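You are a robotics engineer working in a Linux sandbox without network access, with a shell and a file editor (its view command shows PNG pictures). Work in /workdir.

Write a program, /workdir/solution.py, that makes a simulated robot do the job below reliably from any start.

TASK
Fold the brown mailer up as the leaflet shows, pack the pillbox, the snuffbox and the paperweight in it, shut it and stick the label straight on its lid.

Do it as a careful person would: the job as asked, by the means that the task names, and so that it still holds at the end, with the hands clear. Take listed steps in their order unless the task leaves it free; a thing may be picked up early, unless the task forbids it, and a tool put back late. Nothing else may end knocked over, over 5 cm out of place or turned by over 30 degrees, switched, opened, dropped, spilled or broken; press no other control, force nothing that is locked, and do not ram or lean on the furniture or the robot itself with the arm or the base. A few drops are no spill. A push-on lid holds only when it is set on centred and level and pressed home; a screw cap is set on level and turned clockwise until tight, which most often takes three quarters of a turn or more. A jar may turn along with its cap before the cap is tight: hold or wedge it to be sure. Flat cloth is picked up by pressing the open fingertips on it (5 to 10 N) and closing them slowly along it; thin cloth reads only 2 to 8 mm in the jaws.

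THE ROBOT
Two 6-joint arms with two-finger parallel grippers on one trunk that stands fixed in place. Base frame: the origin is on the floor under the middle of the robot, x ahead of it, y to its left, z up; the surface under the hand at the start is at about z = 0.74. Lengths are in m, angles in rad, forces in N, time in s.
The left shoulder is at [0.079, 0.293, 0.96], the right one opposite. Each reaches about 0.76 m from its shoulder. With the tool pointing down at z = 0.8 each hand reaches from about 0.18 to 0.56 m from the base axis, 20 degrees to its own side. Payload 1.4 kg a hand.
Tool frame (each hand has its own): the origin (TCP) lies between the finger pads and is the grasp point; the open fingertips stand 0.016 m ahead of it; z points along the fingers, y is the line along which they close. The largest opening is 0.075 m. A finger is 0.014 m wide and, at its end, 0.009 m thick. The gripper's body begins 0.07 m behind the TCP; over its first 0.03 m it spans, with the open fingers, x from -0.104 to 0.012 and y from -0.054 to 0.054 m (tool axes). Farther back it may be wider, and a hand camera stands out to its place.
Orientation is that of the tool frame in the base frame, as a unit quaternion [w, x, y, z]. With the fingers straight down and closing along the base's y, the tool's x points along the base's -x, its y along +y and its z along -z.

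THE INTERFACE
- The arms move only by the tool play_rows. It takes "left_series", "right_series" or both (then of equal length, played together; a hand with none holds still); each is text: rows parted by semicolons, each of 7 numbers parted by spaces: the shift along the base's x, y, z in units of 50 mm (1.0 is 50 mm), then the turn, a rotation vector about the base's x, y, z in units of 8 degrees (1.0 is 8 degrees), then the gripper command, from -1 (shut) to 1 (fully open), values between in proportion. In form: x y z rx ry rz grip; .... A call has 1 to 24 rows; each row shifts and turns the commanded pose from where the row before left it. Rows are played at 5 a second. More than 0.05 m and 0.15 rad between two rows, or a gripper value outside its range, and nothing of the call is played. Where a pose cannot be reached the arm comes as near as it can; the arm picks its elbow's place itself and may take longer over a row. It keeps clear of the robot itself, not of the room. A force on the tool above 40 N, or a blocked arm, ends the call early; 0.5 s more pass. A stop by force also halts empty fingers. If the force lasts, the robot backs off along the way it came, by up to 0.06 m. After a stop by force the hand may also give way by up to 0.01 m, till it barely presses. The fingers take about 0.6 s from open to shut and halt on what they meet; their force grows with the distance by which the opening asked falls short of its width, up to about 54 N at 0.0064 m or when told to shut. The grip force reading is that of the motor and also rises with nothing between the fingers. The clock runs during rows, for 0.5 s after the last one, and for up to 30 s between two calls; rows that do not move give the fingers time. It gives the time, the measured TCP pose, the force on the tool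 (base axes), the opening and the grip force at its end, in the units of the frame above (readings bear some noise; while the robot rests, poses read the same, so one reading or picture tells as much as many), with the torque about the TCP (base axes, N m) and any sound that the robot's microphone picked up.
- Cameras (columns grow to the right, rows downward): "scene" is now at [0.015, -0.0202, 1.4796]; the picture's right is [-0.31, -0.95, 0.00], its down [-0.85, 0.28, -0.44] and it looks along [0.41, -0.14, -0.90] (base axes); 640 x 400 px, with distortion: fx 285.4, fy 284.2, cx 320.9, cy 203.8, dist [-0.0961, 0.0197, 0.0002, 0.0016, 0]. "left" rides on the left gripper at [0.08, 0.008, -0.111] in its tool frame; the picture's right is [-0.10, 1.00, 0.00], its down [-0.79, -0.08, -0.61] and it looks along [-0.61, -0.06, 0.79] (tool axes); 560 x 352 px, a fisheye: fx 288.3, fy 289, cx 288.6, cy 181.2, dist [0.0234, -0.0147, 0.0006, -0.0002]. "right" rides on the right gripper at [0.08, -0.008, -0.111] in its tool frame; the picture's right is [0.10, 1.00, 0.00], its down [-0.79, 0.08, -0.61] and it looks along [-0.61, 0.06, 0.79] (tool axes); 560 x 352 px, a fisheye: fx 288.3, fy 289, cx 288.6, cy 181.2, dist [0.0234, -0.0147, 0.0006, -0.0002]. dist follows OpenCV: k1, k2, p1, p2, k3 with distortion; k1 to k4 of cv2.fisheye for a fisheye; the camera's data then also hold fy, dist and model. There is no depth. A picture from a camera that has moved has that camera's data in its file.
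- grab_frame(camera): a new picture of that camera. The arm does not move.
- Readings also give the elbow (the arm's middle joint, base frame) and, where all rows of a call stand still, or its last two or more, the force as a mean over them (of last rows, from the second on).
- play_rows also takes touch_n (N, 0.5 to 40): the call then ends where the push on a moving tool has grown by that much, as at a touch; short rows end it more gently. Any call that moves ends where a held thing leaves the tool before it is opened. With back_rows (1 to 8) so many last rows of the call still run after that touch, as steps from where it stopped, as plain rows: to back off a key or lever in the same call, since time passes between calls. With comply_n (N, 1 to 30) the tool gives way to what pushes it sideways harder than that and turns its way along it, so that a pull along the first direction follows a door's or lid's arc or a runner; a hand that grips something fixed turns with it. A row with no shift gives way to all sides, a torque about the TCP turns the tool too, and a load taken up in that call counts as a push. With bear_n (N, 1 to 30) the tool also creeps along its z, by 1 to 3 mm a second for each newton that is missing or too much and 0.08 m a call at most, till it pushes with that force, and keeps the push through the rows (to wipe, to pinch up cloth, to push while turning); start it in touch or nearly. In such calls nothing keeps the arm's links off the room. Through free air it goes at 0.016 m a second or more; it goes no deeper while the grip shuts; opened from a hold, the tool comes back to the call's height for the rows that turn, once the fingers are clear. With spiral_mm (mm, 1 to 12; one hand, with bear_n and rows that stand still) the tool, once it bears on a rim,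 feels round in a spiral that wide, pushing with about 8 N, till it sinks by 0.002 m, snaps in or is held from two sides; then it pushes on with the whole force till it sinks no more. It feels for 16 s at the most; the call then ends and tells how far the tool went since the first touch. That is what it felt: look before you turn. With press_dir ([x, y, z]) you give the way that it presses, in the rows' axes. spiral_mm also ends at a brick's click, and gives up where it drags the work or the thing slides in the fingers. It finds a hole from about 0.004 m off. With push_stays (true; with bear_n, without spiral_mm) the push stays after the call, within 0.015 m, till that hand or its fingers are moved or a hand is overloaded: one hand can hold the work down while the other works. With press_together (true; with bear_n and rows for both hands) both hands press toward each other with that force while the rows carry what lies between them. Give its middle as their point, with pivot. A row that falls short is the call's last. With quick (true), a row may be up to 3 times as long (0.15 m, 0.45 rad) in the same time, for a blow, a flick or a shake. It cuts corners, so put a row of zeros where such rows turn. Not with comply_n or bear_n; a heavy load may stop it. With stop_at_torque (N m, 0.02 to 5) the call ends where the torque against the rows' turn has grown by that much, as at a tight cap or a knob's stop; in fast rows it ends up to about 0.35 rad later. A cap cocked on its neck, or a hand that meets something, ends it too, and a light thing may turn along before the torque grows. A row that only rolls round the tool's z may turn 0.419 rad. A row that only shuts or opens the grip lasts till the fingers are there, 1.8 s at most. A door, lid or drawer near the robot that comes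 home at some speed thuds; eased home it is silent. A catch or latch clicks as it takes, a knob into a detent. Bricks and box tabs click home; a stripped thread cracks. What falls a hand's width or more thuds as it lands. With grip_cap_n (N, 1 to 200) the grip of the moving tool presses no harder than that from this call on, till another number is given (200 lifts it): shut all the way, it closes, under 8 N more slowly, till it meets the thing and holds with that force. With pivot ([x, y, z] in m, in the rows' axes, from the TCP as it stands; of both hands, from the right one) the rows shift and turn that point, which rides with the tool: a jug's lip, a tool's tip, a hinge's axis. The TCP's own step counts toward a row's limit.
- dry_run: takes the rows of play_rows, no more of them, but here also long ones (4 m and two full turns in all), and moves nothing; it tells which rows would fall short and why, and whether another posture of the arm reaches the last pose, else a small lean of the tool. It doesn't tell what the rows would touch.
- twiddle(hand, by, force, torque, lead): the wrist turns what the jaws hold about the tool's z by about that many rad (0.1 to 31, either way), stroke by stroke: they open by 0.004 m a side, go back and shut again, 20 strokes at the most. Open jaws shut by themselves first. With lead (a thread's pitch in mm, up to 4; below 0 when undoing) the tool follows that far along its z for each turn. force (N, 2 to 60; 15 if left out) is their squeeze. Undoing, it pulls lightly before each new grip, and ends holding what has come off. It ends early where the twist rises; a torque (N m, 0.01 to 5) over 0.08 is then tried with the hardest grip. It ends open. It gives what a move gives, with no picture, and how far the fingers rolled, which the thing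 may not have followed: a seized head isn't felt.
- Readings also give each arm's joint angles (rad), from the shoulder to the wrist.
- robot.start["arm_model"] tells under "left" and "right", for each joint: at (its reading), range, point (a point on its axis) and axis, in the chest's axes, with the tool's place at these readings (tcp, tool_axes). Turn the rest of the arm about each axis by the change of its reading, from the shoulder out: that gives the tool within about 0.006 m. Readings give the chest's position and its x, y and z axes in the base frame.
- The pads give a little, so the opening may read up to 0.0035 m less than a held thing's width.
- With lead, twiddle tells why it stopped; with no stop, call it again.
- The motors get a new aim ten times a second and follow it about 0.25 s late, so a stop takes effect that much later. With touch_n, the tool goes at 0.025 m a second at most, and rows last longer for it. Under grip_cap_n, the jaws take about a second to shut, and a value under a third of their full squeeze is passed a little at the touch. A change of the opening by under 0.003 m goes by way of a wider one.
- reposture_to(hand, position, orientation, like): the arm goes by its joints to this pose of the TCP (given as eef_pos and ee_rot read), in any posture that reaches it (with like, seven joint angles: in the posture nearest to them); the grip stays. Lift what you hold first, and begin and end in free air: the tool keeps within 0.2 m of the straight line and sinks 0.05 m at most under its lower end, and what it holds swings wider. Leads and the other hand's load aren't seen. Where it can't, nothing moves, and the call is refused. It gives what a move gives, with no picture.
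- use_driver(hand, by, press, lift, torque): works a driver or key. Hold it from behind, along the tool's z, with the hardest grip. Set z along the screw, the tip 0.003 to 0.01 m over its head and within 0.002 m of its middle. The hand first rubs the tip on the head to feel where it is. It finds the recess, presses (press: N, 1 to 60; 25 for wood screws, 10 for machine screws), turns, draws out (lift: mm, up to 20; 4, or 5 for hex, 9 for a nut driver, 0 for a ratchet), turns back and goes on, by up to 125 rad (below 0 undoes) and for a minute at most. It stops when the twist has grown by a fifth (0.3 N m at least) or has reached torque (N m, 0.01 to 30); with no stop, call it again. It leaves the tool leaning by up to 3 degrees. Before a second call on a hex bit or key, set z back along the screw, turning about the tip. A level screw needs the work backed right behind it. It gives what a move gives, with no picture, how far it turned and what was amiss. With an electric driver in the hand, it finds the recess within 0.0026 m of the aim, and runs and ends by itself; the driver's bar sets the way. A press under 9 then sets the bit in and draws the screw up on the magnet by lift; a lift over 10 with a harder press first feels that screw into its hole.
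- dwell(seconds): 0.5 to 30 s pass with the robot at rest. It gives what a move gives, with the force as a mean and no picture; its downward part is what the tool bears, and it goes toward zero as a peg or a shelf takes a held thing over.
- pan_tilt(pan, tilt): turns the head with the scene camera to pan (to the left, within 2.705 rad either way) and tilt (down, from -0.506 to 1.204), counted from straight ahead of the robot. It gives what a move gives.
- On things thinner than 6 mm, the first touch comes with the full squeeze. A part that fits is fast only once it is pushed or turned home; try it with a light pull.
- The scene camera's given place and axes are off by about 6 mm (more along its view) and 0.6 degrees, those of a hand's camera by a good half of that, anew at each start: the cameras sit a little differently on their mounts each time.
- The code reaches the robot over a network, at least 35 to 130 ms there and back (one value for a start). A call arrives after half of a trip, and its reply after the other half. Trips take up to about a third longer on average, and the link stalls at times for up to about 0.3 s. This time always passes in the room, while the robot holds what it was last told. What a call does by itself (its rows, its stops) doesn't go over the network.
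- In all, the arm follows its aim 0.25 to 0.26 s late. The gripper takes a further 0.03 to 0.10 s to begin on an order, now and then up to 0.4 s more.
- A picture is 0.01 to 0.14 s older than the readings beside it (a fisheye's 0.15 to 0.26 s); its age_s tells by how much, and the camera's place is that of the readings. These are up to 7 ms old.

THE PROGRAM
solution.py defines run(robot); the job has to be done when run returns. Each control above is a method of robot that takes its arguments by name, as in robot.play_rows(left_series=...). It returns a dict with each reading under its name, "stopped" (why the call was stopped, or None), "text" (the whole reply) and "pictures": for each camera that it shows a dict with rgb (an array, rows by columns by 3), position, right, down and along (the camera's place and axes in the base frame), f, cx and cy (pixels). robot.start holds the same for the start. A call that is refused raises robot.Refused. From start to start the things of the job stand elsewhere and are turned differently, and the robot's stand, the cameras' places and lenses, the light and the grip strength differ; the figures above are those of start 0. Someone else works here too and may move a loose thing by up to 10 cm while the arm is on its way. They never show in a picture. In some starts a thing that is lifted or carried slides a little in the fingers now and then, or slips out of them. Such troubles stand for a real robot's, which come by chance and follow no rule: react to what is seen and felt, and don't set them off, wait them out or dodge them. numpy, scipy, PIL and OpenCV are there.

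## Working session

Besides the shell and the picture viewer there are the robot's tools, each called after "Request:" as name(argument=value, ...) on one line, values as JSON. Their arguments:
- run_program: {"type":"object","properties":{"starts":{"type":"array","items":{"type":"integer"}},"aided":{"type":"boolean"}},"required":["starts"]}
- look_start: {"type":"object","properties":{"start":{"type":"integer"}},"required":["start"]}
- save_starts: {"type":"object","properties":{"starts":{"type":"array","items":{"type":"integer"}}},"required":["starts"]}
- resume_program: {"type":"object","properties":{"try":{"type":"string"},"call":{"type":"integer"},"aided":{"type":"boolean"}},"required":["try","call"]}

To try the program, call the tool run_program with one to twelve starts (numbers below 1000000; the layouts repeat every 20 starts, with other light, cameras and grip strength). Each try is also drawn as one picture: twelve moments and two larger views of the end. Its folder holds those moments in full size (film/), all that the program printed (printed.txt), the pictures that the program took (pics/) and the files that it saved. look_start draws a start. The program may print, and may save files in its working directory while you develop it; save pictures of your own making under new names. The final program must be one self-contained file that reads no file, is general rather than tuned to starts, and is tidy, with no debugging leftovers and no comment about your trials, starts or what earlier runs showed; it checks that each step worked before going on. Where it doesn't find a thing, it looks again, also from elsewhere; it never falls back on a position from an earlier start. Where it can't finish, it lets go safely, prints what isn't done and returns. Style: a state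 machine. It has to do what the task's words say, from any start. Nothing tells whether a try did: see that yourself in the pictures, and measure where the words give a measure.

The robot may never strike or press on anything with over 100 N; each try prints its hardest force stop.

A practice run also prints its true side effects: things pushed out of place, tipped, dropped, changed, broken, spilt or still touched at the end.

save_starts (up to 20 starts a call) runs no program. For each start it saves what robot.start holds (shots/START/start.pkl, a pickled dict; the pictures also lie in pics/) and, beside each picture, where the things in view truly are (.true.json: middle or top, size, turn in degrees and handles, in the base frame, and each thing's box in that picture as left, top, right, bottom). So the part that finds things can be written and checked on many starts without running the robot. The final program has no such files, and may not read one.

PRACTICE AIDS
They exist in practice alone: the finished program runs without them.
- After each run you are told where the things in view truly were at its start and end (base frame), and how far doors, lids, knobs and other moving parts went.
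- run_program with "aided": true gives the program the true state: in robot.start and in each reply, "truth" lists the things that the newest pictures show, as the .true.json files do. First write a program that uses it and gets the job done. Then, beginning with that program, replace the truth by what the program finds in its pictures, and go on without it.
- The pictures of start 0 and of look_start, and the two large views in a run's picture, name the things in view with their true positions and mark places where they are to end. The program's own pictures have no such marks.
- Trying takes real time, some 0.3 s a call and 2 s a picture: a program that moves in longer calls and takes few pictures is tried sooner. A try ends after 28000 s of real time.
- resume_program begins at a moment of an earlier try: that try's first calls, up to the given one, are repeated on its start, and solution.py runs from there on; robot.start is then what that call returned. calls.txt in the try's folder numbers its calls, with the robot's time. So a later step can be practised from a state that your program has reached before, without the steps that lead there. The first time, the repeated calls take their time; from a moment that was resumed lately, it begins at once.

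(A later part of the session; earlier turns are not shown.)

View /workdir/runs/096_start169/film.png

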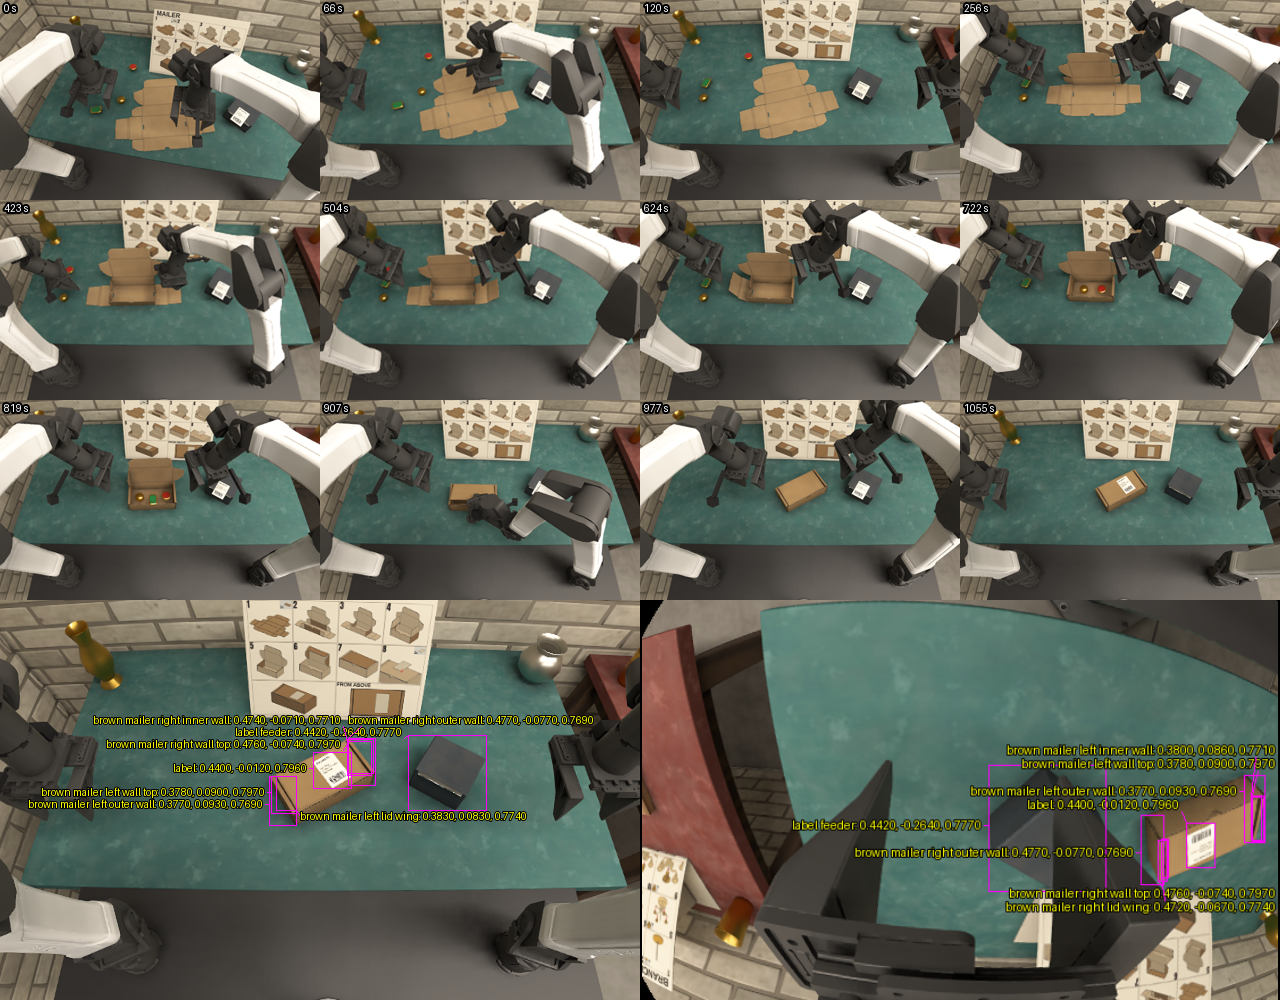

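```bash
cd /workdir; wc -l src/*.py; cat dev/build.py; cat src/a_base.py
```

```text
   355 src/a_base.py
   235 src/b_rig.py
    67 src/c0_model.py
    89 src/c_blank.py
   218 src/c_fit.py
    57 src/d_calib.py
   116 src/e_moves.py
   153 src/f_walls.py
   150 src/g_sides.py
   207 src/h_lid.py
    98 src/i_find.py
   123 src/i_things.py
   102 src/j_label.py
   138 src/j_zeyes.py
   377 src/k_job.py
  2485 total
import sys,glob
parts=sorted(glob.glob('/workdir/src/*.py'))+sys.argv[1:]
open('/workdir/solution.py','w').write(''.join(open(p).read() for p in parts))
compile(open('/workdir/solution.py').read(),'solution.py','exec')
"""Fold a roll-end mailer, pack three things in it, shut it and label it."""
import re
from collections import Counter, namedtuple

import cv2
import numpy as np
from scipy.ndimage import gaussian_filter, map_coordinates
from scipy.optimize import least_squares
from scipy.spatial.transform import Rotation

TABLE_Z = 0.74
MM = 0.001
HANDS = ('left', 'right')
SIDE = {'left': 1, 'right': -1}
OTHER = {'left': 'right', 'right': 'left'}
EX, EY, EZ = np.eye(3)


class Failure(Exception):
    """A step that could not be done."""


class OutOfReach(Failure):
    """A pose that an arm cannot take."""


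# ---------------------------------------------------------------- geometry

def unit(v):
    v = np.asarray(v, float)
    return v / np.linalg.norm(v, axis=-1, keepdims=True)


def turn(vector):
    """Rotation matrix of a rotation vector."""
    return cv2.Rodrigues(np.asarray(vector, float))[0]


def turn_vector(matrix):
    return Rotation.from_matrix(matrix).as_rotvec()


def about(axis, degrees):
    return turn(np.asarray(axis, float) * np.radians(degrees))


def sind(degrees):
    return np.sin(np.radians(degrees))


def cosd(degrees):
    return np.cos(np.radians(degrees))


def wrap(degrees, period=360.0):
    return (degrees + period / 2) % period - period / 2


class Pose:
    """A rigid placement: position p and axes R (columns)."""

    def __init__(self, p=(0, 0, 0), R=np.eye(3)):
        self.p = np.array(p, float)
        self.R = np.array(R, float)

    @classmethod
    def level(cls, x, y, yaw, z=TABLE_Z):
        return cls((x, y, z), about(EZ, yaw))

    @property
    def yaw(self):
        return float(np.degrees(np.arctan2(self.R[1, 0], self.R[0, 0])))

    def __mul__(self, other):
        return Pose(self.p + self.R @ other.p, self.R @ other.R)

    def inverse(self):
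        return Pose(-self.R.T @ self.p, self.R.T)

    def apply(self, points):
        return np.asarray(points, float) @ self.R.T + self.p

    def local(self, points):
        return (np.asarray(points, float) - self.p) @ self.R

    def nudged(self, step):
        """Shifted by step[:3] and turned by step[3:], both in the outer axes."""
        return Pose(self.p + step[:3], turn(step[3:6]) @ self.R)

    def shifted(self, shift):
        return Pose(self.p + shift, self.R)

    def step_to(self, other):
        return np.r_[other.p - self.p, turn_vector(other.R @ self.R.T)]


DOWN = np.diag([-1.0, 1.0, -1.0])


def attitude(yaw=0.0, lean=0.0, towards=0.0):
    """Tool axes: fingers down, turned by yaw, then the hand leaned over towards a bearing."""
    return about((-sind(towards), cosd(towards), 0), lean) @ about(EZ, yaw) @ DOWN


# -------------------------------------------------------------------- arms

JOINTS = [0, 1, 3, 4, 5, 6]
TIP = Pose((0, 0, 0.016))
OPENING = 0.075
LEAST_ELBOW = 0.38
LINK_MASS = np.array([1.3, 1.0, 0.5, 0.4, 0.7])
JOINT_FLEX = np.array([0, 0.0005, 0, 0.009, 0.004, 0])
JOINT_PLAY = np.array([0, 0, 0, 0.0011, 0.002, 0.0008])
ERROR_SPREAD = np.r_[[0.015] * 3, [0.015] * 3, 0.02, 0.015, 0.015, 0.07, 0.035, 0.035, [0.001] * 3, [0.005] * 3]


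def lattice(xs, ys, zs):
    return np.array(np.meshgrid(xs, ys, zs)).reshape(3, -1).T * MM


HAND_HULL = np.vstack([lattice(np.linspace(-104, 12, 5), (-54, 0, 54), (-86, -116)), lattice((62, 98), (-22, 22), (-108, -146)),
                       lattice((-77, -44, -11), (-33, 0, 33), (-145, -170, -210))])
FINGER_HULL = np.vstack([lattice((-6, 6), (0, 7), 0), lattice((-22, -8, 7), (0, 8), -21), lattice((-42, -17, 9), (0, 16), -45),
                         lattice((-72, -30, 11), (0, 28), -80)])
HAND_BOXES = np.array([[(-104, 0, -145), (12, 54, -86)], [(12, 0, -146), (98, 22, -108)], [(-77, 0, -260), (-11, 33, -145)]]) * MM
FINGER_BOXES = np.array([[(-12, 0, -15), (7, 7, 0)], [(-30, 0, -35), (8, 12, -15)], [(-50, 0, -58), (9, 19, -35)], [(-74, 0, -86), (11, 28, -58)]]) * MM
TRUNK_X, TRUNK_Z = 0.165, 0.855


def finger_hull(gap):
    one = FINGER_HULL + gap / 2 * EY
    return np.vstack([one, one * (1, -1, 1)])


def hand_distances(poses, gap, points):
    """For each tip pose, how near the hand comes to any of the points."""
    boxes = np.concatenate([HAND_BOXES, FINGER_BOXES + gap / 2 * EY])[:, :, None]
    spots = [pose.local(points) for pose in poses]
    spots = [np.c_[spot[:, 0], np.abs(spot[:, 1]), spot[:, 2]] for spot in spots]
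    return np.array([np.linalg.norm(np.maximum(boxes[:, 0] - spot, spot - boxes[:, 1]).clip(0), axis=2).min() for spot in spots])


class Arm:
    """One arm's kinematics, as read and as it really is. All poses are those of the fingertips."""

    def __init__(self, hand, start):
        model, chest = start['arm_model'][hand], np.array(start['chest position'])
        self.hand = hand
        self.home = np.array(model['at'])[JOINTS]
        self.limits = np.array(model['range'])[JOINTS]
        self.points = np.array(model['point'])[JOINTS] + chest
        self.axes = unit(np.array(model['axis'])[JOINTS])
        axes = Rotation.from_matrix(np.array(model['tool_axes']).T).as_matrix()
        self.home_tip = Pose(np.array(model['tcp']) + chest, axes) * TIP
        self.given_mount = self.home_tip.inverse() * picture_pose(start['pictures'][hand])
        self.forget()

    def forget(self):
        self.mount = self.given_mount
        self.errors = np.zeros(len(ERROR_SPREAD))
        self.sightings = []

    def chain(self, q):
        """Tip pose, joint points and joint axes of the ideal arm."""
        R, t = np.eye(3), np.zeros(3)
        points, axes = np.empty((6, 3)), np.empty((6, 3))
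        for j in range(6):
            points[j], axes[j] = R @ self.points[j] + t, R @ self.axes[j]
            R = R @ turn(self.axes[j] * (q[j] - self.home[j]))
            t = points[j] - R @ self.points[j]
        return Pose(t, R) * self.home_tip, points, axes

    def read_pose(self, q):
        return self.chain(q)[0]

    def sag(self, q):
        """How far the joints give under the arm's own weight."""
        tip, points, axes = self.chain(q)
        centres = np.vstack([(points[1:-1] + points[2:]) / 2, tip.apply((-0.04, 0, -0.126))])
        torque = np.zeros(6)
        for j in range(1, 6):
            lever = LINK_MASS[j - 1:] @ (centres[j - 1:] - points[j])
            torque[j] = 9.81 * (axes[j, 1] * lever[0] - axes[j, 0] * lever[1])
        return JOINT_FLEX * torque + JOINT_PLAY * np.tanh(torque / 0.05)

    def true_pose(self, q, errors=None, sag=None):
        e = self.errors if errors is None else errors
        tilt = turn(e[3:6])
        base = Pose(e[:3] + self.points[0] - tilt @ self.points[0], tilt)
        sag = self.sag(q) if sag is None else sag
        return base * self.read_pose(q + e[6:12] + sag) * Pose(e[12:15], turn(e[15:18]))

    def solve(self, goal, q, true=True, margin=0.02):
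        """Joint readings that put the tip at the goal, and what is left over (m).

        At a joint's limit, the tip's place goes before its attitude.
        """
        q, low, high = np.array(q, float), self.limits[:, 0] + margin, self.limits[:, 1] - margin
        if true:
            low[2] = LEAST_ELBOW
        for _ in range(40):
            tip, points, axes = self.chain(q)
            miss = (self.true_pose(q) if true else tip).step_to(goal)
            J, free = np.vstack([np.cross(axes, tip.p - points).T, axes.T]), np.ones(6, bool)
            while True:
                weight = np.repeat([1, 0.15 if free.all() else 0.025], 3)
                A = weight[:, None] * J * free
                step = np.linalg.solve(A.T @ A + 1e-5 * np.eye(6), A.T @ (weight * miss))
                halted = free & ((q <= low) & (step < 0) | (q >= high) & (step > 0))
                if not halted.any():
                    break
                free &= ~halted
            if np.abs(step).max() < 5e-5:
                break
            q = np.clip(q + step * min(1.0, 0.4 / np.abs(step).max()), low, high)
        return q, float(np.linalg.norm(miss * np.repeat([1, 0.012], 3)))

    def room(self, pose):
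        """How far (m) the hand is, at this pose, from the joints' limits, the robot's trunk and the table."""
        q, miss = self.solve(pose, self.home)
        hull = self.read_pose(q).apply(HAND_HULL)
        joints = min(np.min(q - self.limits[:, 0]), np.min(self.limits[:, 1] - q), q[2] - LEAST_ELBOW)
        return min(0.12 * joints - 10 * miss, np.maximum(hull[:, 0] - TRUNK_X, hull[:, 2] - TRUNK_Z).min(),
                   pose.apply(HAND_HULL)[:, 2].min() - TABLE_Z - 0.004)

    def calibrate(self):
        """Fit the arm's errors to all camera poses that were measured so far."""
        sags = [self.sag(q) for q, _, _ in self.sightings]

        def residuals(errors):
            parts = [errors / ERROR_SPREAD]
            for (q, camera, weight), sag in zip(self.sightings, sags):
                parts.append(weight @ camera.step_to(self.true_pose(q, errors, sag) * self.mount))
            return np.concatenate(parts)

        fit = least_squares(residuals, self.errors, x_scale=ERROR_SPREAD, max_nfev=8)
        self.errors = fit.x
        return np.sqrt(np.mean(fit.fun[len(ERROR_SPREAD):].reshape(-1, 6) ** 2, axis=1))


# ----------------------------------------------------------------- cameras

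def picture_pose(picture):
    axes = np.array([picture['right'], picture['down'], picture['along']]).T
    return Pose(picture['position'], Rotation.from_matrix(axes).as_matrix())


TABLE_COLOUR = np.float32([62, 92, 92])


class View:
    """A picture with its lens and the pose of its camera. Its colours are balanced by those of the table."""

    def __init__(self, picture, pose, name):
        self.rgb = np.asarray(picture['rgb'])
        self.height, self.width = self.rgb.shape[:2]
        self.focal = np.array([picture['f'], picture.get('fy', picture['f'])], float)
        self.centre = np.array([picture['cx'], picture['cy']], float) - 0.5
        self.dist = np.array(picture.get('dist', np.zeros(5)), float)
        self.fisheye = picture.get('model') == 'fisheye'
        self.pose, self.name = pose, name
        smooth = gaussian_filter(self.rgb.astype(np.float32), (0.5, 0.5, 0))
        sparse = smooth[::4, ::4].reshape(-1, 3)
        green = sparse[sparse[:, 1] > 1.15 * sparse[:, 0] + 3]
        if len(green) > 300:
            smooth *= TABLE_COLOUR / np.median(green, axis=0)
        self.light = smooth.sum(axis=2) + 12
        self.warmth = smooth[..., 0] - smooth[..., 1]
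        self.red = self.warmth / self.light
        self.yellow = (smooth[..., 1] - smooth[..., 2]) / self.light
        self.card = (self.red > 0.025) & (self.red < 0.17) & (self.yellow > 0.03) & (self.yellow < 0.2)
        self.table = (self.red < -0.05) & (self.yellow < 0.13)
        tint = self.red + self.yellow
        plain = (np.abs(self.red) < 0.035) & (tint < 0.06)
        robot = cv2.dilate(cv2.erode(np.uint8(plain & (self.light < 330)), np.ones((4, 4))), np.ones((7, 7)))
        kind = (self.card & (tint > 0.085)) * 1.0 - (self.table | plain & (self.light > 400))
        self.layers = np.float32(np.dstack([tint, np.log(self.light), kind, robot]))

    def project(self, points, pose=None):
        X = (pose or self.pose).local(points)
        d = self.dist
        if self.fisheye:
            r = np.hypot(X[..., 0], X[..., 1]) + 1e-12
            angle = np.arctan2(r, X[..., 2])
            a2 = angle * angle
            xy = X[..., :2] * (angle * (1 + a2 * (d[0] + a2 * (d[1] + a2 * (d[2] + a2 * d[3])))) / r)[..., None]
        else:
            z = np.maximum(X[..., 2], 1e-3)
            a, b = X[..., 0] / z, X[..., 1] / z
            r2 = np.minimum(a * a + b * b, 4)
            k = 1 + r2 * (d[0] + r2 * (d[1] + r2 * d[4]))
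            xy = np.stack([a * k + 2 * d[2] * a * b + d[3] * (r2 + 2 * a * a),
                           b * k + d[2] * (r2 + 2 * b * b) + 2 * d[3] * a * b], axis=-1)
        return xy * self.focal + self.centre

    def rays(self, pixels):
        K = np.array([[self.focal[0], 0, self.centre[0]], [0, self.focal[1], self.centre[1]], [0, 0, 1]])
        undistort = cv2.fisheye.undistortPoints if self.fisheye else cv2.undistortPoints
        xy = undistort(np.asarray(pixels, float).reshape(-1, 1, 2), K, self.dist).reshape(-1, 2)
        return unit(np.c_[xy, np.ones(len(xy))]) @ self.pose.R.T

    def on_level(self, pixels, z):
        """Where the rays of these pixels meet the level plane at height z."""
        rays = self.rays(pixels)
        return self.pose.p + rays * ((z - self.pose.p[2]) / rays[:, 2])[:, None]

    def sample(self, image, pixels, outside=0.0):
        return map_coordinates(np.asarray(image, np.float32), [pixels[..., 1], pixels[..., 0]], order=1, cval=outside)

    def normals(self, points, tangents, pose=None):
        """Pixels of edge points, and the unit normals of their edges in the picture."""
        pixels = self.project(points, pose)
        along = self.project(points + 1e-4 * tangents, pose) - pixels
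        along /= np.linalg.norm(along, axis=1, keepdims=True) + 1e-12
        return pixels, np.c_[along[:, 1], -along[:, 0]]


def finger_outline():
    """Points and tangents of the open fingers' outline as a hand's own camera sees it."""
    corner, knee = np.array([5.1, 3.5, 0]), np.array([7.1, 5.6, -21])
    edges = [(corner, knee, np.linspace(0.2, 0.9, 12)),
             (corner * (1, 0, 1), corner, np.linspace(0.35, 0.65, 4)),
             (np.array([-29.4, 0, -34]), np.array([-8, 0, -4]), np.linspace(0, 1, 12))]
    points = np.vstack([a + t[:, None] * (b - a) for a, b, t in edges]) * MM + (0, OPENING / 2, 0)
    tangents = np.vstack([np.tile(unit(b - a), (len(t), 1)) for a, b, t in edges])
    return np.vstack([points, points * (1, -1, 1)]), np.vstack([tangents, tangents * (-1, 1, -1)])


def fit_mount(views, given):
    """The camera's real place on its hand, from where the dark open fingers show in its pictures."""
    view = views[0]
    contrast = np.mean([v.rgb.mean(axis=2) + 2.0 * np.ptp(v.rgb, axis=2) for v in views], axis=0)
    contrast = gaussian_filter(contrast, 0.6)
    points, tangents = finger_outline()
    _, normals = view.normals(points, tangents, given)

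    def score(step):
        pixels = view.project(points, given.nudged(step))
        rise = view.sample(contrast, pixels + 2 * normals) - view.sample(contrast, pixels - 2 * normals)
        return np.clip(rise, -30, 30).sum()

    step = max((np.r_[given.R @ (a, b, c) * MM, 0, 0, 0] for a in np.arange(-9, 9.1, 1)
                for b in np.arange(-9, 9.1, 1.5) for c in np.arange(-15, 15.1, 3)), key=score)
    spread = np.r_[[0.004] * 3, [0.005] * 3]
    for reach in (4, 3, 2):
        pixels, normals = view.normals(points, tangents, given.nudged(step))
        offsets = np.arange(-reach - 1, reach + 1.01, 0.25)
        profile = view.sample(contrast, pixels[:, None] + offsets[:, None] * normals[:, None])
        rise = profile[:, 8:] - profile[:, :-8]
        found = pixels + normals * offsets[rise.argmax(axis=1) + 4][:, None]
        weight = (rise.max(axis=1) > 8) / 0.7
        step = least_squares(
            lambda s: np.r_[((view.project(points, given.nudged(s)) - found) * normals).sum(axis=1) * weight, s / spread],
            step, loss='soft_l1', x_scale=spread).x
    return given.nudged(step)
```

```bash
cd /workdir; cat src/b_rig.py src/c0_model.py
```

```text
# ------------------------------------------------------------------ motion

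ROW_TIME = 0.2
ROWS_PER_CALL = 24
JOINT_STIFFNESS = np.array([80, 80, 80, 10, 14, 10.0])
JOINT_DRAG = np.array([0.004, 0.005, 0.004, 0.005, 0.005, 0.004])
MOST_LEAD = 0.22
NO_PUSH = np.zeros(6)
FEEDER_SIZE = np.array([120, 118, 75]) * MM

Leg = namedtuple('Leg', 'pose gap push', defaults=(None, None))
Row = namedtuple('Row', 'joints gap push')

OUT, UP, AWAY = (0, 60, 15), (0, 10, 70), (0, 90, 90)
DETOURS = [(None, None), (OUT, None), (None, OUT), (UP, None), (None, UP), (OUT, OUT), (UP, UP), (OUT, UP), (UP, OUT), (AWAY, AWAY)]


def series(steps):
    """Steps of the tool pose with gripper commands, in the form and units of the robot's rows."""
    units = np.repeat([0.05, np.radians(8), 1], [3, 3, 1])
    return '; '.join(' '.join(f'{number:.5f}' for number in step / units) for step in steps)


class Rig:
    """Moves the two hands through true poses and takes pictures with true camera poses.

    The joints are soft, so a wanted push is turned into a command that lies beyond the wanted place.
    """

    def __init__(self, robot):
        self.robot = robot
        self.reply = robot.start
        self.arms = {hand: Arm(hand, robot.start) for hand in HANDS}
        self.row = {hand: Row(self.arms[hand].home, OPENING, NO_PUSH) for hand in HANDS}
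        self.command = {hand: self.arms[hand].home for hand in HANDS}
        self.heading = {hand: np.zeros(6) for hand in HANDS}
        self.scene_error = Pose()
        self.feeder = None
        self.card = np.zeros((1, 3))
        self.clicked = False

    def joints(self, hand):
        arm = self.arms[hand]
        w, x, y, z = self.reply[hand + '_ee_rot']
        tip = Pose(self.reply[hand + '_eef_pos'], Rotation.from_quat([x, y, z, w]).as_matrix()) * TIP
        return arm.solve(tip, np.array(self.reply[hand + '_joint angles'])[JOINTS], true=False, margin=-0.1)[0]

    def tip(self, hand):
        """Where the fingertips are."""
        return self.arms[hand].true_pose(self.joints(hand))

    def aimed(self, hand):
        """Where the fingertips are meant to be."""
        return self.arms[hand].true_pose(self.row[hand].joints)

    def opening(self, hand):
        return self.reply[hand + '_finger_gap']

    def room(self, hand, poses):
        """The least room (m) that a hand has at these poses, the label feeder included."""
        hull = self.feeder.local(np.vstack([pose.apply(np.vstack([HAND_HULL, finger_hull(0)])) for pose in poses]))
        return min((np.abs(hull) - FEEDER_SIZE / 2).max(axis=1).min(), *(self.arms[hand].room(pose) for pose in poses))

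    def line(self, hand, legs, speed=0.08, spin=35.0, after=None, least=1):
        """Rows along straight legs, each a Pose or a Leg."""
        arm, last, rows = self.arms[hand], after or self.row[hand], []
        here = arm.true_pose(last.joints)
        for leg in legs:
            goal, gap, push = leg if isinstance(leg, Leg) else Leg(leg)
            goal = goal or here
            gap = last.gap if gap is None else gap
            push = last.push if push is None else np.asarray(push, float)
            step, q = here.step_to(goal), last.joints
            seconds = max(np.linalg.norm(step[:3]) / speed, np.degrees(np.linalg.norm(step[3:])) / spin,
                          np.linalg.norm(push[:3] - last.push[:3]) / 20)
            count = max(least, int(np.ceil(seconds / ROW_TIME - 1e-6)))
            for share in np.arange(1, count + 1) / count:
                q, miss = arm.solve(here.nudged(step * share), q)
                if miss > 0.002:
                    raise OutOfReach(f'the {hand} hand cannot reach {goal.p.round(3)}')
                rows.append(Row(q, last.gap + (gap - last.gap) * share, last.push + (push - last.push) * share))
            here, last = goal, rows[-1]
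        return rows

    def together(self, legs, speed=0.08):
        """Rows for {hand: legs} in which the hands end each leg at the same time."""
        rows = {hand: [self.row[hand]] for hand in legs}
        for pair in zip(*legs.values()):
            count = max(len(self.line(hand, [leg], speed, after=rows[hand][-1])) for hand, leg in zip(legs, pair))
            for hand, leg in zip(legs, pair):
                rows[hand] += self.line(hand, [leg], speed, after=rows[hand][-1], least=count)
        return {hand: rows[hand][1:] for hand in legs}

    def turn_joints(self, hand, goal, gap, before):
        """Rows that take the hand to the goal by turning all joints evenly."""
        arm, first = self.arms[hand], before.joints
        last, miss = arm.solve(goal, first)
        if miss > 0.0001:
            last, miss = min((last, miss), arm.solve(goal, arm.home), key=lambda found: found[1])
        if miss > 0.002:
            raise OutOfReach(f'the {hand} hand cannot reach {goal.p.round(3)}')
        poses = [arm.read_pose(first + (last - first) * t) for t in np.linspace(0, 1, 9)]
        steps = np.array([a.step_to(b) for a, b in zip(poses, poses[1:])]) * 8
        count = int(max(np.linalg.norm(steps[:, :3], axis=1).max() / 0.035,
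                        np.linalg.norm(steps[:, 3:], axis=1).max() / 0.12)) + 1
        return [Row(first + (last - first) * k / count, gap, NO_PUSH) for k in range(1, count + 1)]

    def swing(self, hand, goal, gap=None, after=None):
        """Rows that take the hand to the goal through free air, by a detour if the mailer is in the way. The fingers open late."""
        arm, before, best = self.arms[hand], after or self.row[hand], (-np.inf, None)
        start, gap = arm.true_pose(before.joints), before.gap if gap is None else gap
        narrow = min(gap, before.gap)
        enough = min(0.02, *hand_distances([start], narrow, self.card), *hand_distances([goal], gap, self.card)) - 0.002
        for detour in DETOURS:
            stops = [pose.shifted(np.multiply(shift, (MM, SIDE[hand] * MM, MM))) for pose, shift in zip((start, goal), detour) if shift]
            if any(arm.room(stop) < 0 for stop in stops):
                continue
            rows = [before]
            for stop in stops + [goal]:
                rows += self.turn_joints(hand, stop, gap, rows[-1])
            way = [arm.true_pose(q) for a, b in zip(rows, rows[1:]) for q in ((a.joints + b.joints) / 2, b.joints)]
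            early = int(0.65 * (len(rows) - 1))
            room = min(hand_distances(way[:2 * early + 1], narrow, self.card).min(), hand_distances(way[2 * early:], gap, self.card).min())
            if room > best[0] + 0.002:
                best = room, [row._replace(gap=narrow) for row in rows[1:early + 1]] + rows[early + 1:]
            if room > enough:
                break
        return best[1]

    def steps(self, hand, rows):
        """The joint commands for the rows, and the steps of the tool pose and gripper commands that give them."""
        arm, commands, steps = self.arms[hand], [], []
        for row in rows:
            tip, points, axes = arm.chain(row.joints)
            self.heading[hand] = np.clip(self.heading[hand] + (row.joints - self.row[hand].joints) / 0.003, -1, 1)
            lead = np.c_[np.cross(axes, tip.p - points), axes] @ row.push / JOINT_STIFFNESS
            command = row.joints + lead / max(1.0, np.abs(lead).max() / MOST_LEAD) + self.heading[hand] * JOINT_DRAG
            command = np.clip(command, arm.limits[:, 0] + 0.012, arm.limits[:, 1] - 0.012)
            here, there = (arm.read_pose(q) * TIP.inverse() for q in (self.command[hand], command))
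            steps.append(np.r_[here.step_to(there), np.clip(2 * row.gap / OPENING - 1, -1, 1)])
            commands.append(command)
            self.row[hand], self.command[hand] = row, command
        return commands, steps

    def in_reach(self, hand, rows):
        """Whether the robot itself finds that it can play these rows."""
        kept = self.row[hand], self.command[hand], self.heading[hand]
        _, steps = self.steps(hand, rows[::-1 - len(rows) // ROWS_PER_CALL][::-1])
        self.row[hand], self.command[hand], self.heading[hand] = kept
        return 'short' not in self.robot.dry_run(**{hand + '_series': series(steps)})['text']

    def play(self, rows, carrying=False, resumes=3, **options):
        """Play {hand: rows} together. Tells whether all of them were played.

        The robot stops when something leaves a hand, and when the joints' friction adds too much to a push.
        Unless the thing was being carried or a hand is off its course, the rows then go on, after a push more gently.
        """
        length = max(len(r) for r in rows.values())
        rows = {hand: r + [r[-1]] * (length - len(r)) for hand, r in rows.items()}
        commands, steps = zip(*(self.steps(hand, r) for hand, r in rows.items()))
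        steps = np.array(steps)
        size = np.maximum(np.linalg.norm(steps[..., :3], axis=2) / 0.048, np.linalg.norm(steps[..., 3:6], axis=2) / 0.145)
        parts = size.max(axis=0).astype(int) + 1
        steps[..., :6] /= parts[:, None]
        steps, source = np.repeat(steps, parts, axis=1), np.repeat(np.arange(length), parts)
        for first in range(0, steps.shape[1], ROWS_PER_CALL):
            call = {hand + '_series': series(part[first:first + ROWS_PER_CALL]) for hand, part in zip(rows, steps)}
            self.reply = self.robot.play_rows(**call, **options)
            self.clicked |= 'click' in self.reply['text']
            stop = self.reply['stopped'] or ''
            row = re.search(r'row (\d+)', stop) or re.search(r'out of reach.*?row (\d+)', self.reply['text'])
            last = source[first + int(row.group(1)) - 1] if row else length - 1
            if stop:
                rest = {hand: [self.row[hand]] for hand in HANDS if self.row[hand].push.any()}
                rest |= {hand: r[min(last + 1, length - 1):] for hand, r in rows.items()}
                rubbed = 'passed its limit' in stop and all(self.is_near(hand, r[max(last - 3, 0):last + 1]) for hand, r in rows.items())
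                for hand in HANDS:
                    self.settle(hand)
                if rubbed:
                    rest = {hand: [row._replace(push=0.85 * row.push) for row in r] for hand, r in rest.items()}
                go_on = rubbed or 'left the tool' in stop and not carrying
                return bool(go_on and resumes) and self.play(rest, carrying, resumes - 1, **options)
            if row:
                short = re.findall(r'(\w+) hand out of reach', self.reply['text'])
                for hand, command in zip(rows, commands):
                    self.row[hand], self.command[hand] = rows[hand][last], command[last]
                    if hand in short:
                        self.settle(hand)
                return False
        return True

    def is_near(self, hand, rows, within=0.03):
        tip = self.tip(hand).p
        return min(np.linalg.norm(self.arms[hand].true_pose(row.joints).p - tip) for row in rows) < within

    def settle(self, hand):
        """After a stop, command the pose that the hand has, so that the command is known again."""
        q = self.command[hand] = self.joints(hand)
        self.row[hand] = Row(q, self.row[hand].gap, NO_PUSH)
        try:
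            self.reply = self.robot.reposture_to(hand=hand, position=self.reply[hand + '_eef_pos'], orientation=self.reply[hand + '_ee_rot'],
                                                 like=self.reply[hand + '_joint angles'])
        except self.robot.Refused:
            pass

    def fly(self, goals, gap=None):
        """Swing the hands to {hand: pose}. A hand that doesn't get there starts afresh from where it is."""
        for _ in range(3):
            self.play({hand: self.swing(hand, goal, gap) for hand, goal in goals.items()})
            goals = {hand: goal for hand, goal in goals.items() if np.linalg.norm(self.tip(hand).p - goal.p) > 0.012}
            if not goals:
                return
            for hand in goals:
                self.settle(hand)

    def move(self, hand, legs, speed=0.08, spin=35.0, **options):
        return self.play({hand: self.line(hand, legs, speed, spin)}, **options)

    def grip(self, hand, gap, **options):
        return self.play({hand: [self.row[hand]._replace(gap=gap)]}, **options)

    def look(self, camera, steady=False):
        if steady:
            self.grip(camera, self.row[camera].gap)
        picture = self.robot.grab_frame(camera=camera)['pictures'][camera]
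        given = picture_pose(picture)
        if camera == 'scene':
            return View(picture, given * self.scene_error, camera)
        arm = self.arms[camera]
        q = arm.solve(given * arm.given_mount.inverse(), self.joints(camera), true=False, margin=-0.1)[0]
        view = View(picture, arm.true_pose(q) * arm.mount, camera)
        view.joints = q
        return view


# -------------------------------------------------------------- the mailer

# The mailer's frame lies under the middle of its floor: u towards the lid, v to the left, z up.
CARD = 2.8
WALL_U, LID_U, TUCK_U = 51.5, 106.1, 206.1
EAR_V, WING_V, OUTER_V, TOP_V, INNER_V, TIP_V = 94.9, 87.0, 98.4, 153.3, 160.1, 213.9
LID_LENGTH, LID_HEIGHT = TUCK_U - LID_U, LID_U - WALL_U + CARD / 2

Panel = namedtuple('Panel', 'parent hinge axis outline')


def make_panels():
    """Each panel as it lies in the flat blank (mm); a positive angle folds it up."""
    def mirrored(half):
        return half + [(u, -v) for u, v in half[::-1]]

    panels = {
        'floor': (None, (0, 0), EX, mirrored([(WALL_U, OUTER_V), (-WALL_U, OUTER_V)])),
        'front': ('floor', (-WALL_U, 0), EY, mirrored([(-WALL_U, EAR_V), (-106.7, EAR_V)])),
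        'back': ('floor', (WALL_U, 0), -EY, mirrored([(LID_U, EAR_V), (WALL_U, EAR_V)])),
        'lid': ('back', (LID_U, 0), -EY, mirrored([(TUCK_U, WING_V), (LID_U, WING_V)])),
        'tuck': ('lid', (TUCK_U, 0), -EY, mirrored([(256.2, 61), (250, 77), (235, 82.9), (TUCK_U, 82.9)]))}
    ear = [(104.5, EAR_V), (103.6, 118.7), (88.6, 142.9), (55, 142.9), (55, EAR_V)]
    sided = {
        'front ear': ('front', EAR_V, [(-u, v) for u, v in ear[::-1]]),
        'back ear': ('back', EAR_V, ear),
        'wing': ('lid', WING_V, [(200, WING_V), (184.5, 133.6), (152.3, 133.6), (132.4, 121.2), (116, 105), (108.5, WING_V)]),
        'outer': ('floor', OUTER_V, [(52.9, OUTER_V), (52.9, TOP_V), (-52.9, TOP_V), (-52.9, OUTER_V)]),
        'top': ('outer', TOP_V, [(49, TOP_V), (49, INNER_V), (-49, INNER_V), (-49, TOP_V)]),
        'inner': ('top', INNER_V, [(48.9, INNER_V), (46.3, TIP_V), (-46.3, TIP_V), (-48.9, INNER_V)])}
    for hand, side in SIDE.items():
        for name, (parent, hinge, outline) in sided.items():
            parent = f'{hand} {parent}' if parent in sided else parent
            panels[f'{hand} {name}'] = (parent, (0, side * hinge), side * EX, [(u, side * v) for u, v in outline[::side]])
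    return {name: Panel(parent, np.r_[hinge, CARD / 2] * MM, axis, np.c_[outline, [CARD / 2] * len(outline)] * MM)
            for name, (parent, hinge, axis, outline) in panels.items()}


PANELS = make_panels()


class Mailer:
    """Where the mailer stands and how far each of its hinges is folded (degrees)."""

    def __init__(self, pose, angles=()):
        self.pose = pose
        self.angles = dict.fromkeys(PANELS, 0.0) | dict(angles)

    def __getitem__(self, name):
        return self.angles[name]

    def folded(self, angles):
        return Mailer(self.pose, self.angles | angles)

    def side(self, hand):
        return Side(self.pose, hand)

    def panel_poses(self):
        """For each panel, the placement that takes it from the flat blank to where it is."""
        poses = {None: self.pose}
        for name, panel in PANELS.items():
            R = about(panel.axis, self[name])
            poses[name] = poses[panel.parent] * Pose(panel.hinge - R @ panel.hinge, R)
        del poses[None]
        return poses
```

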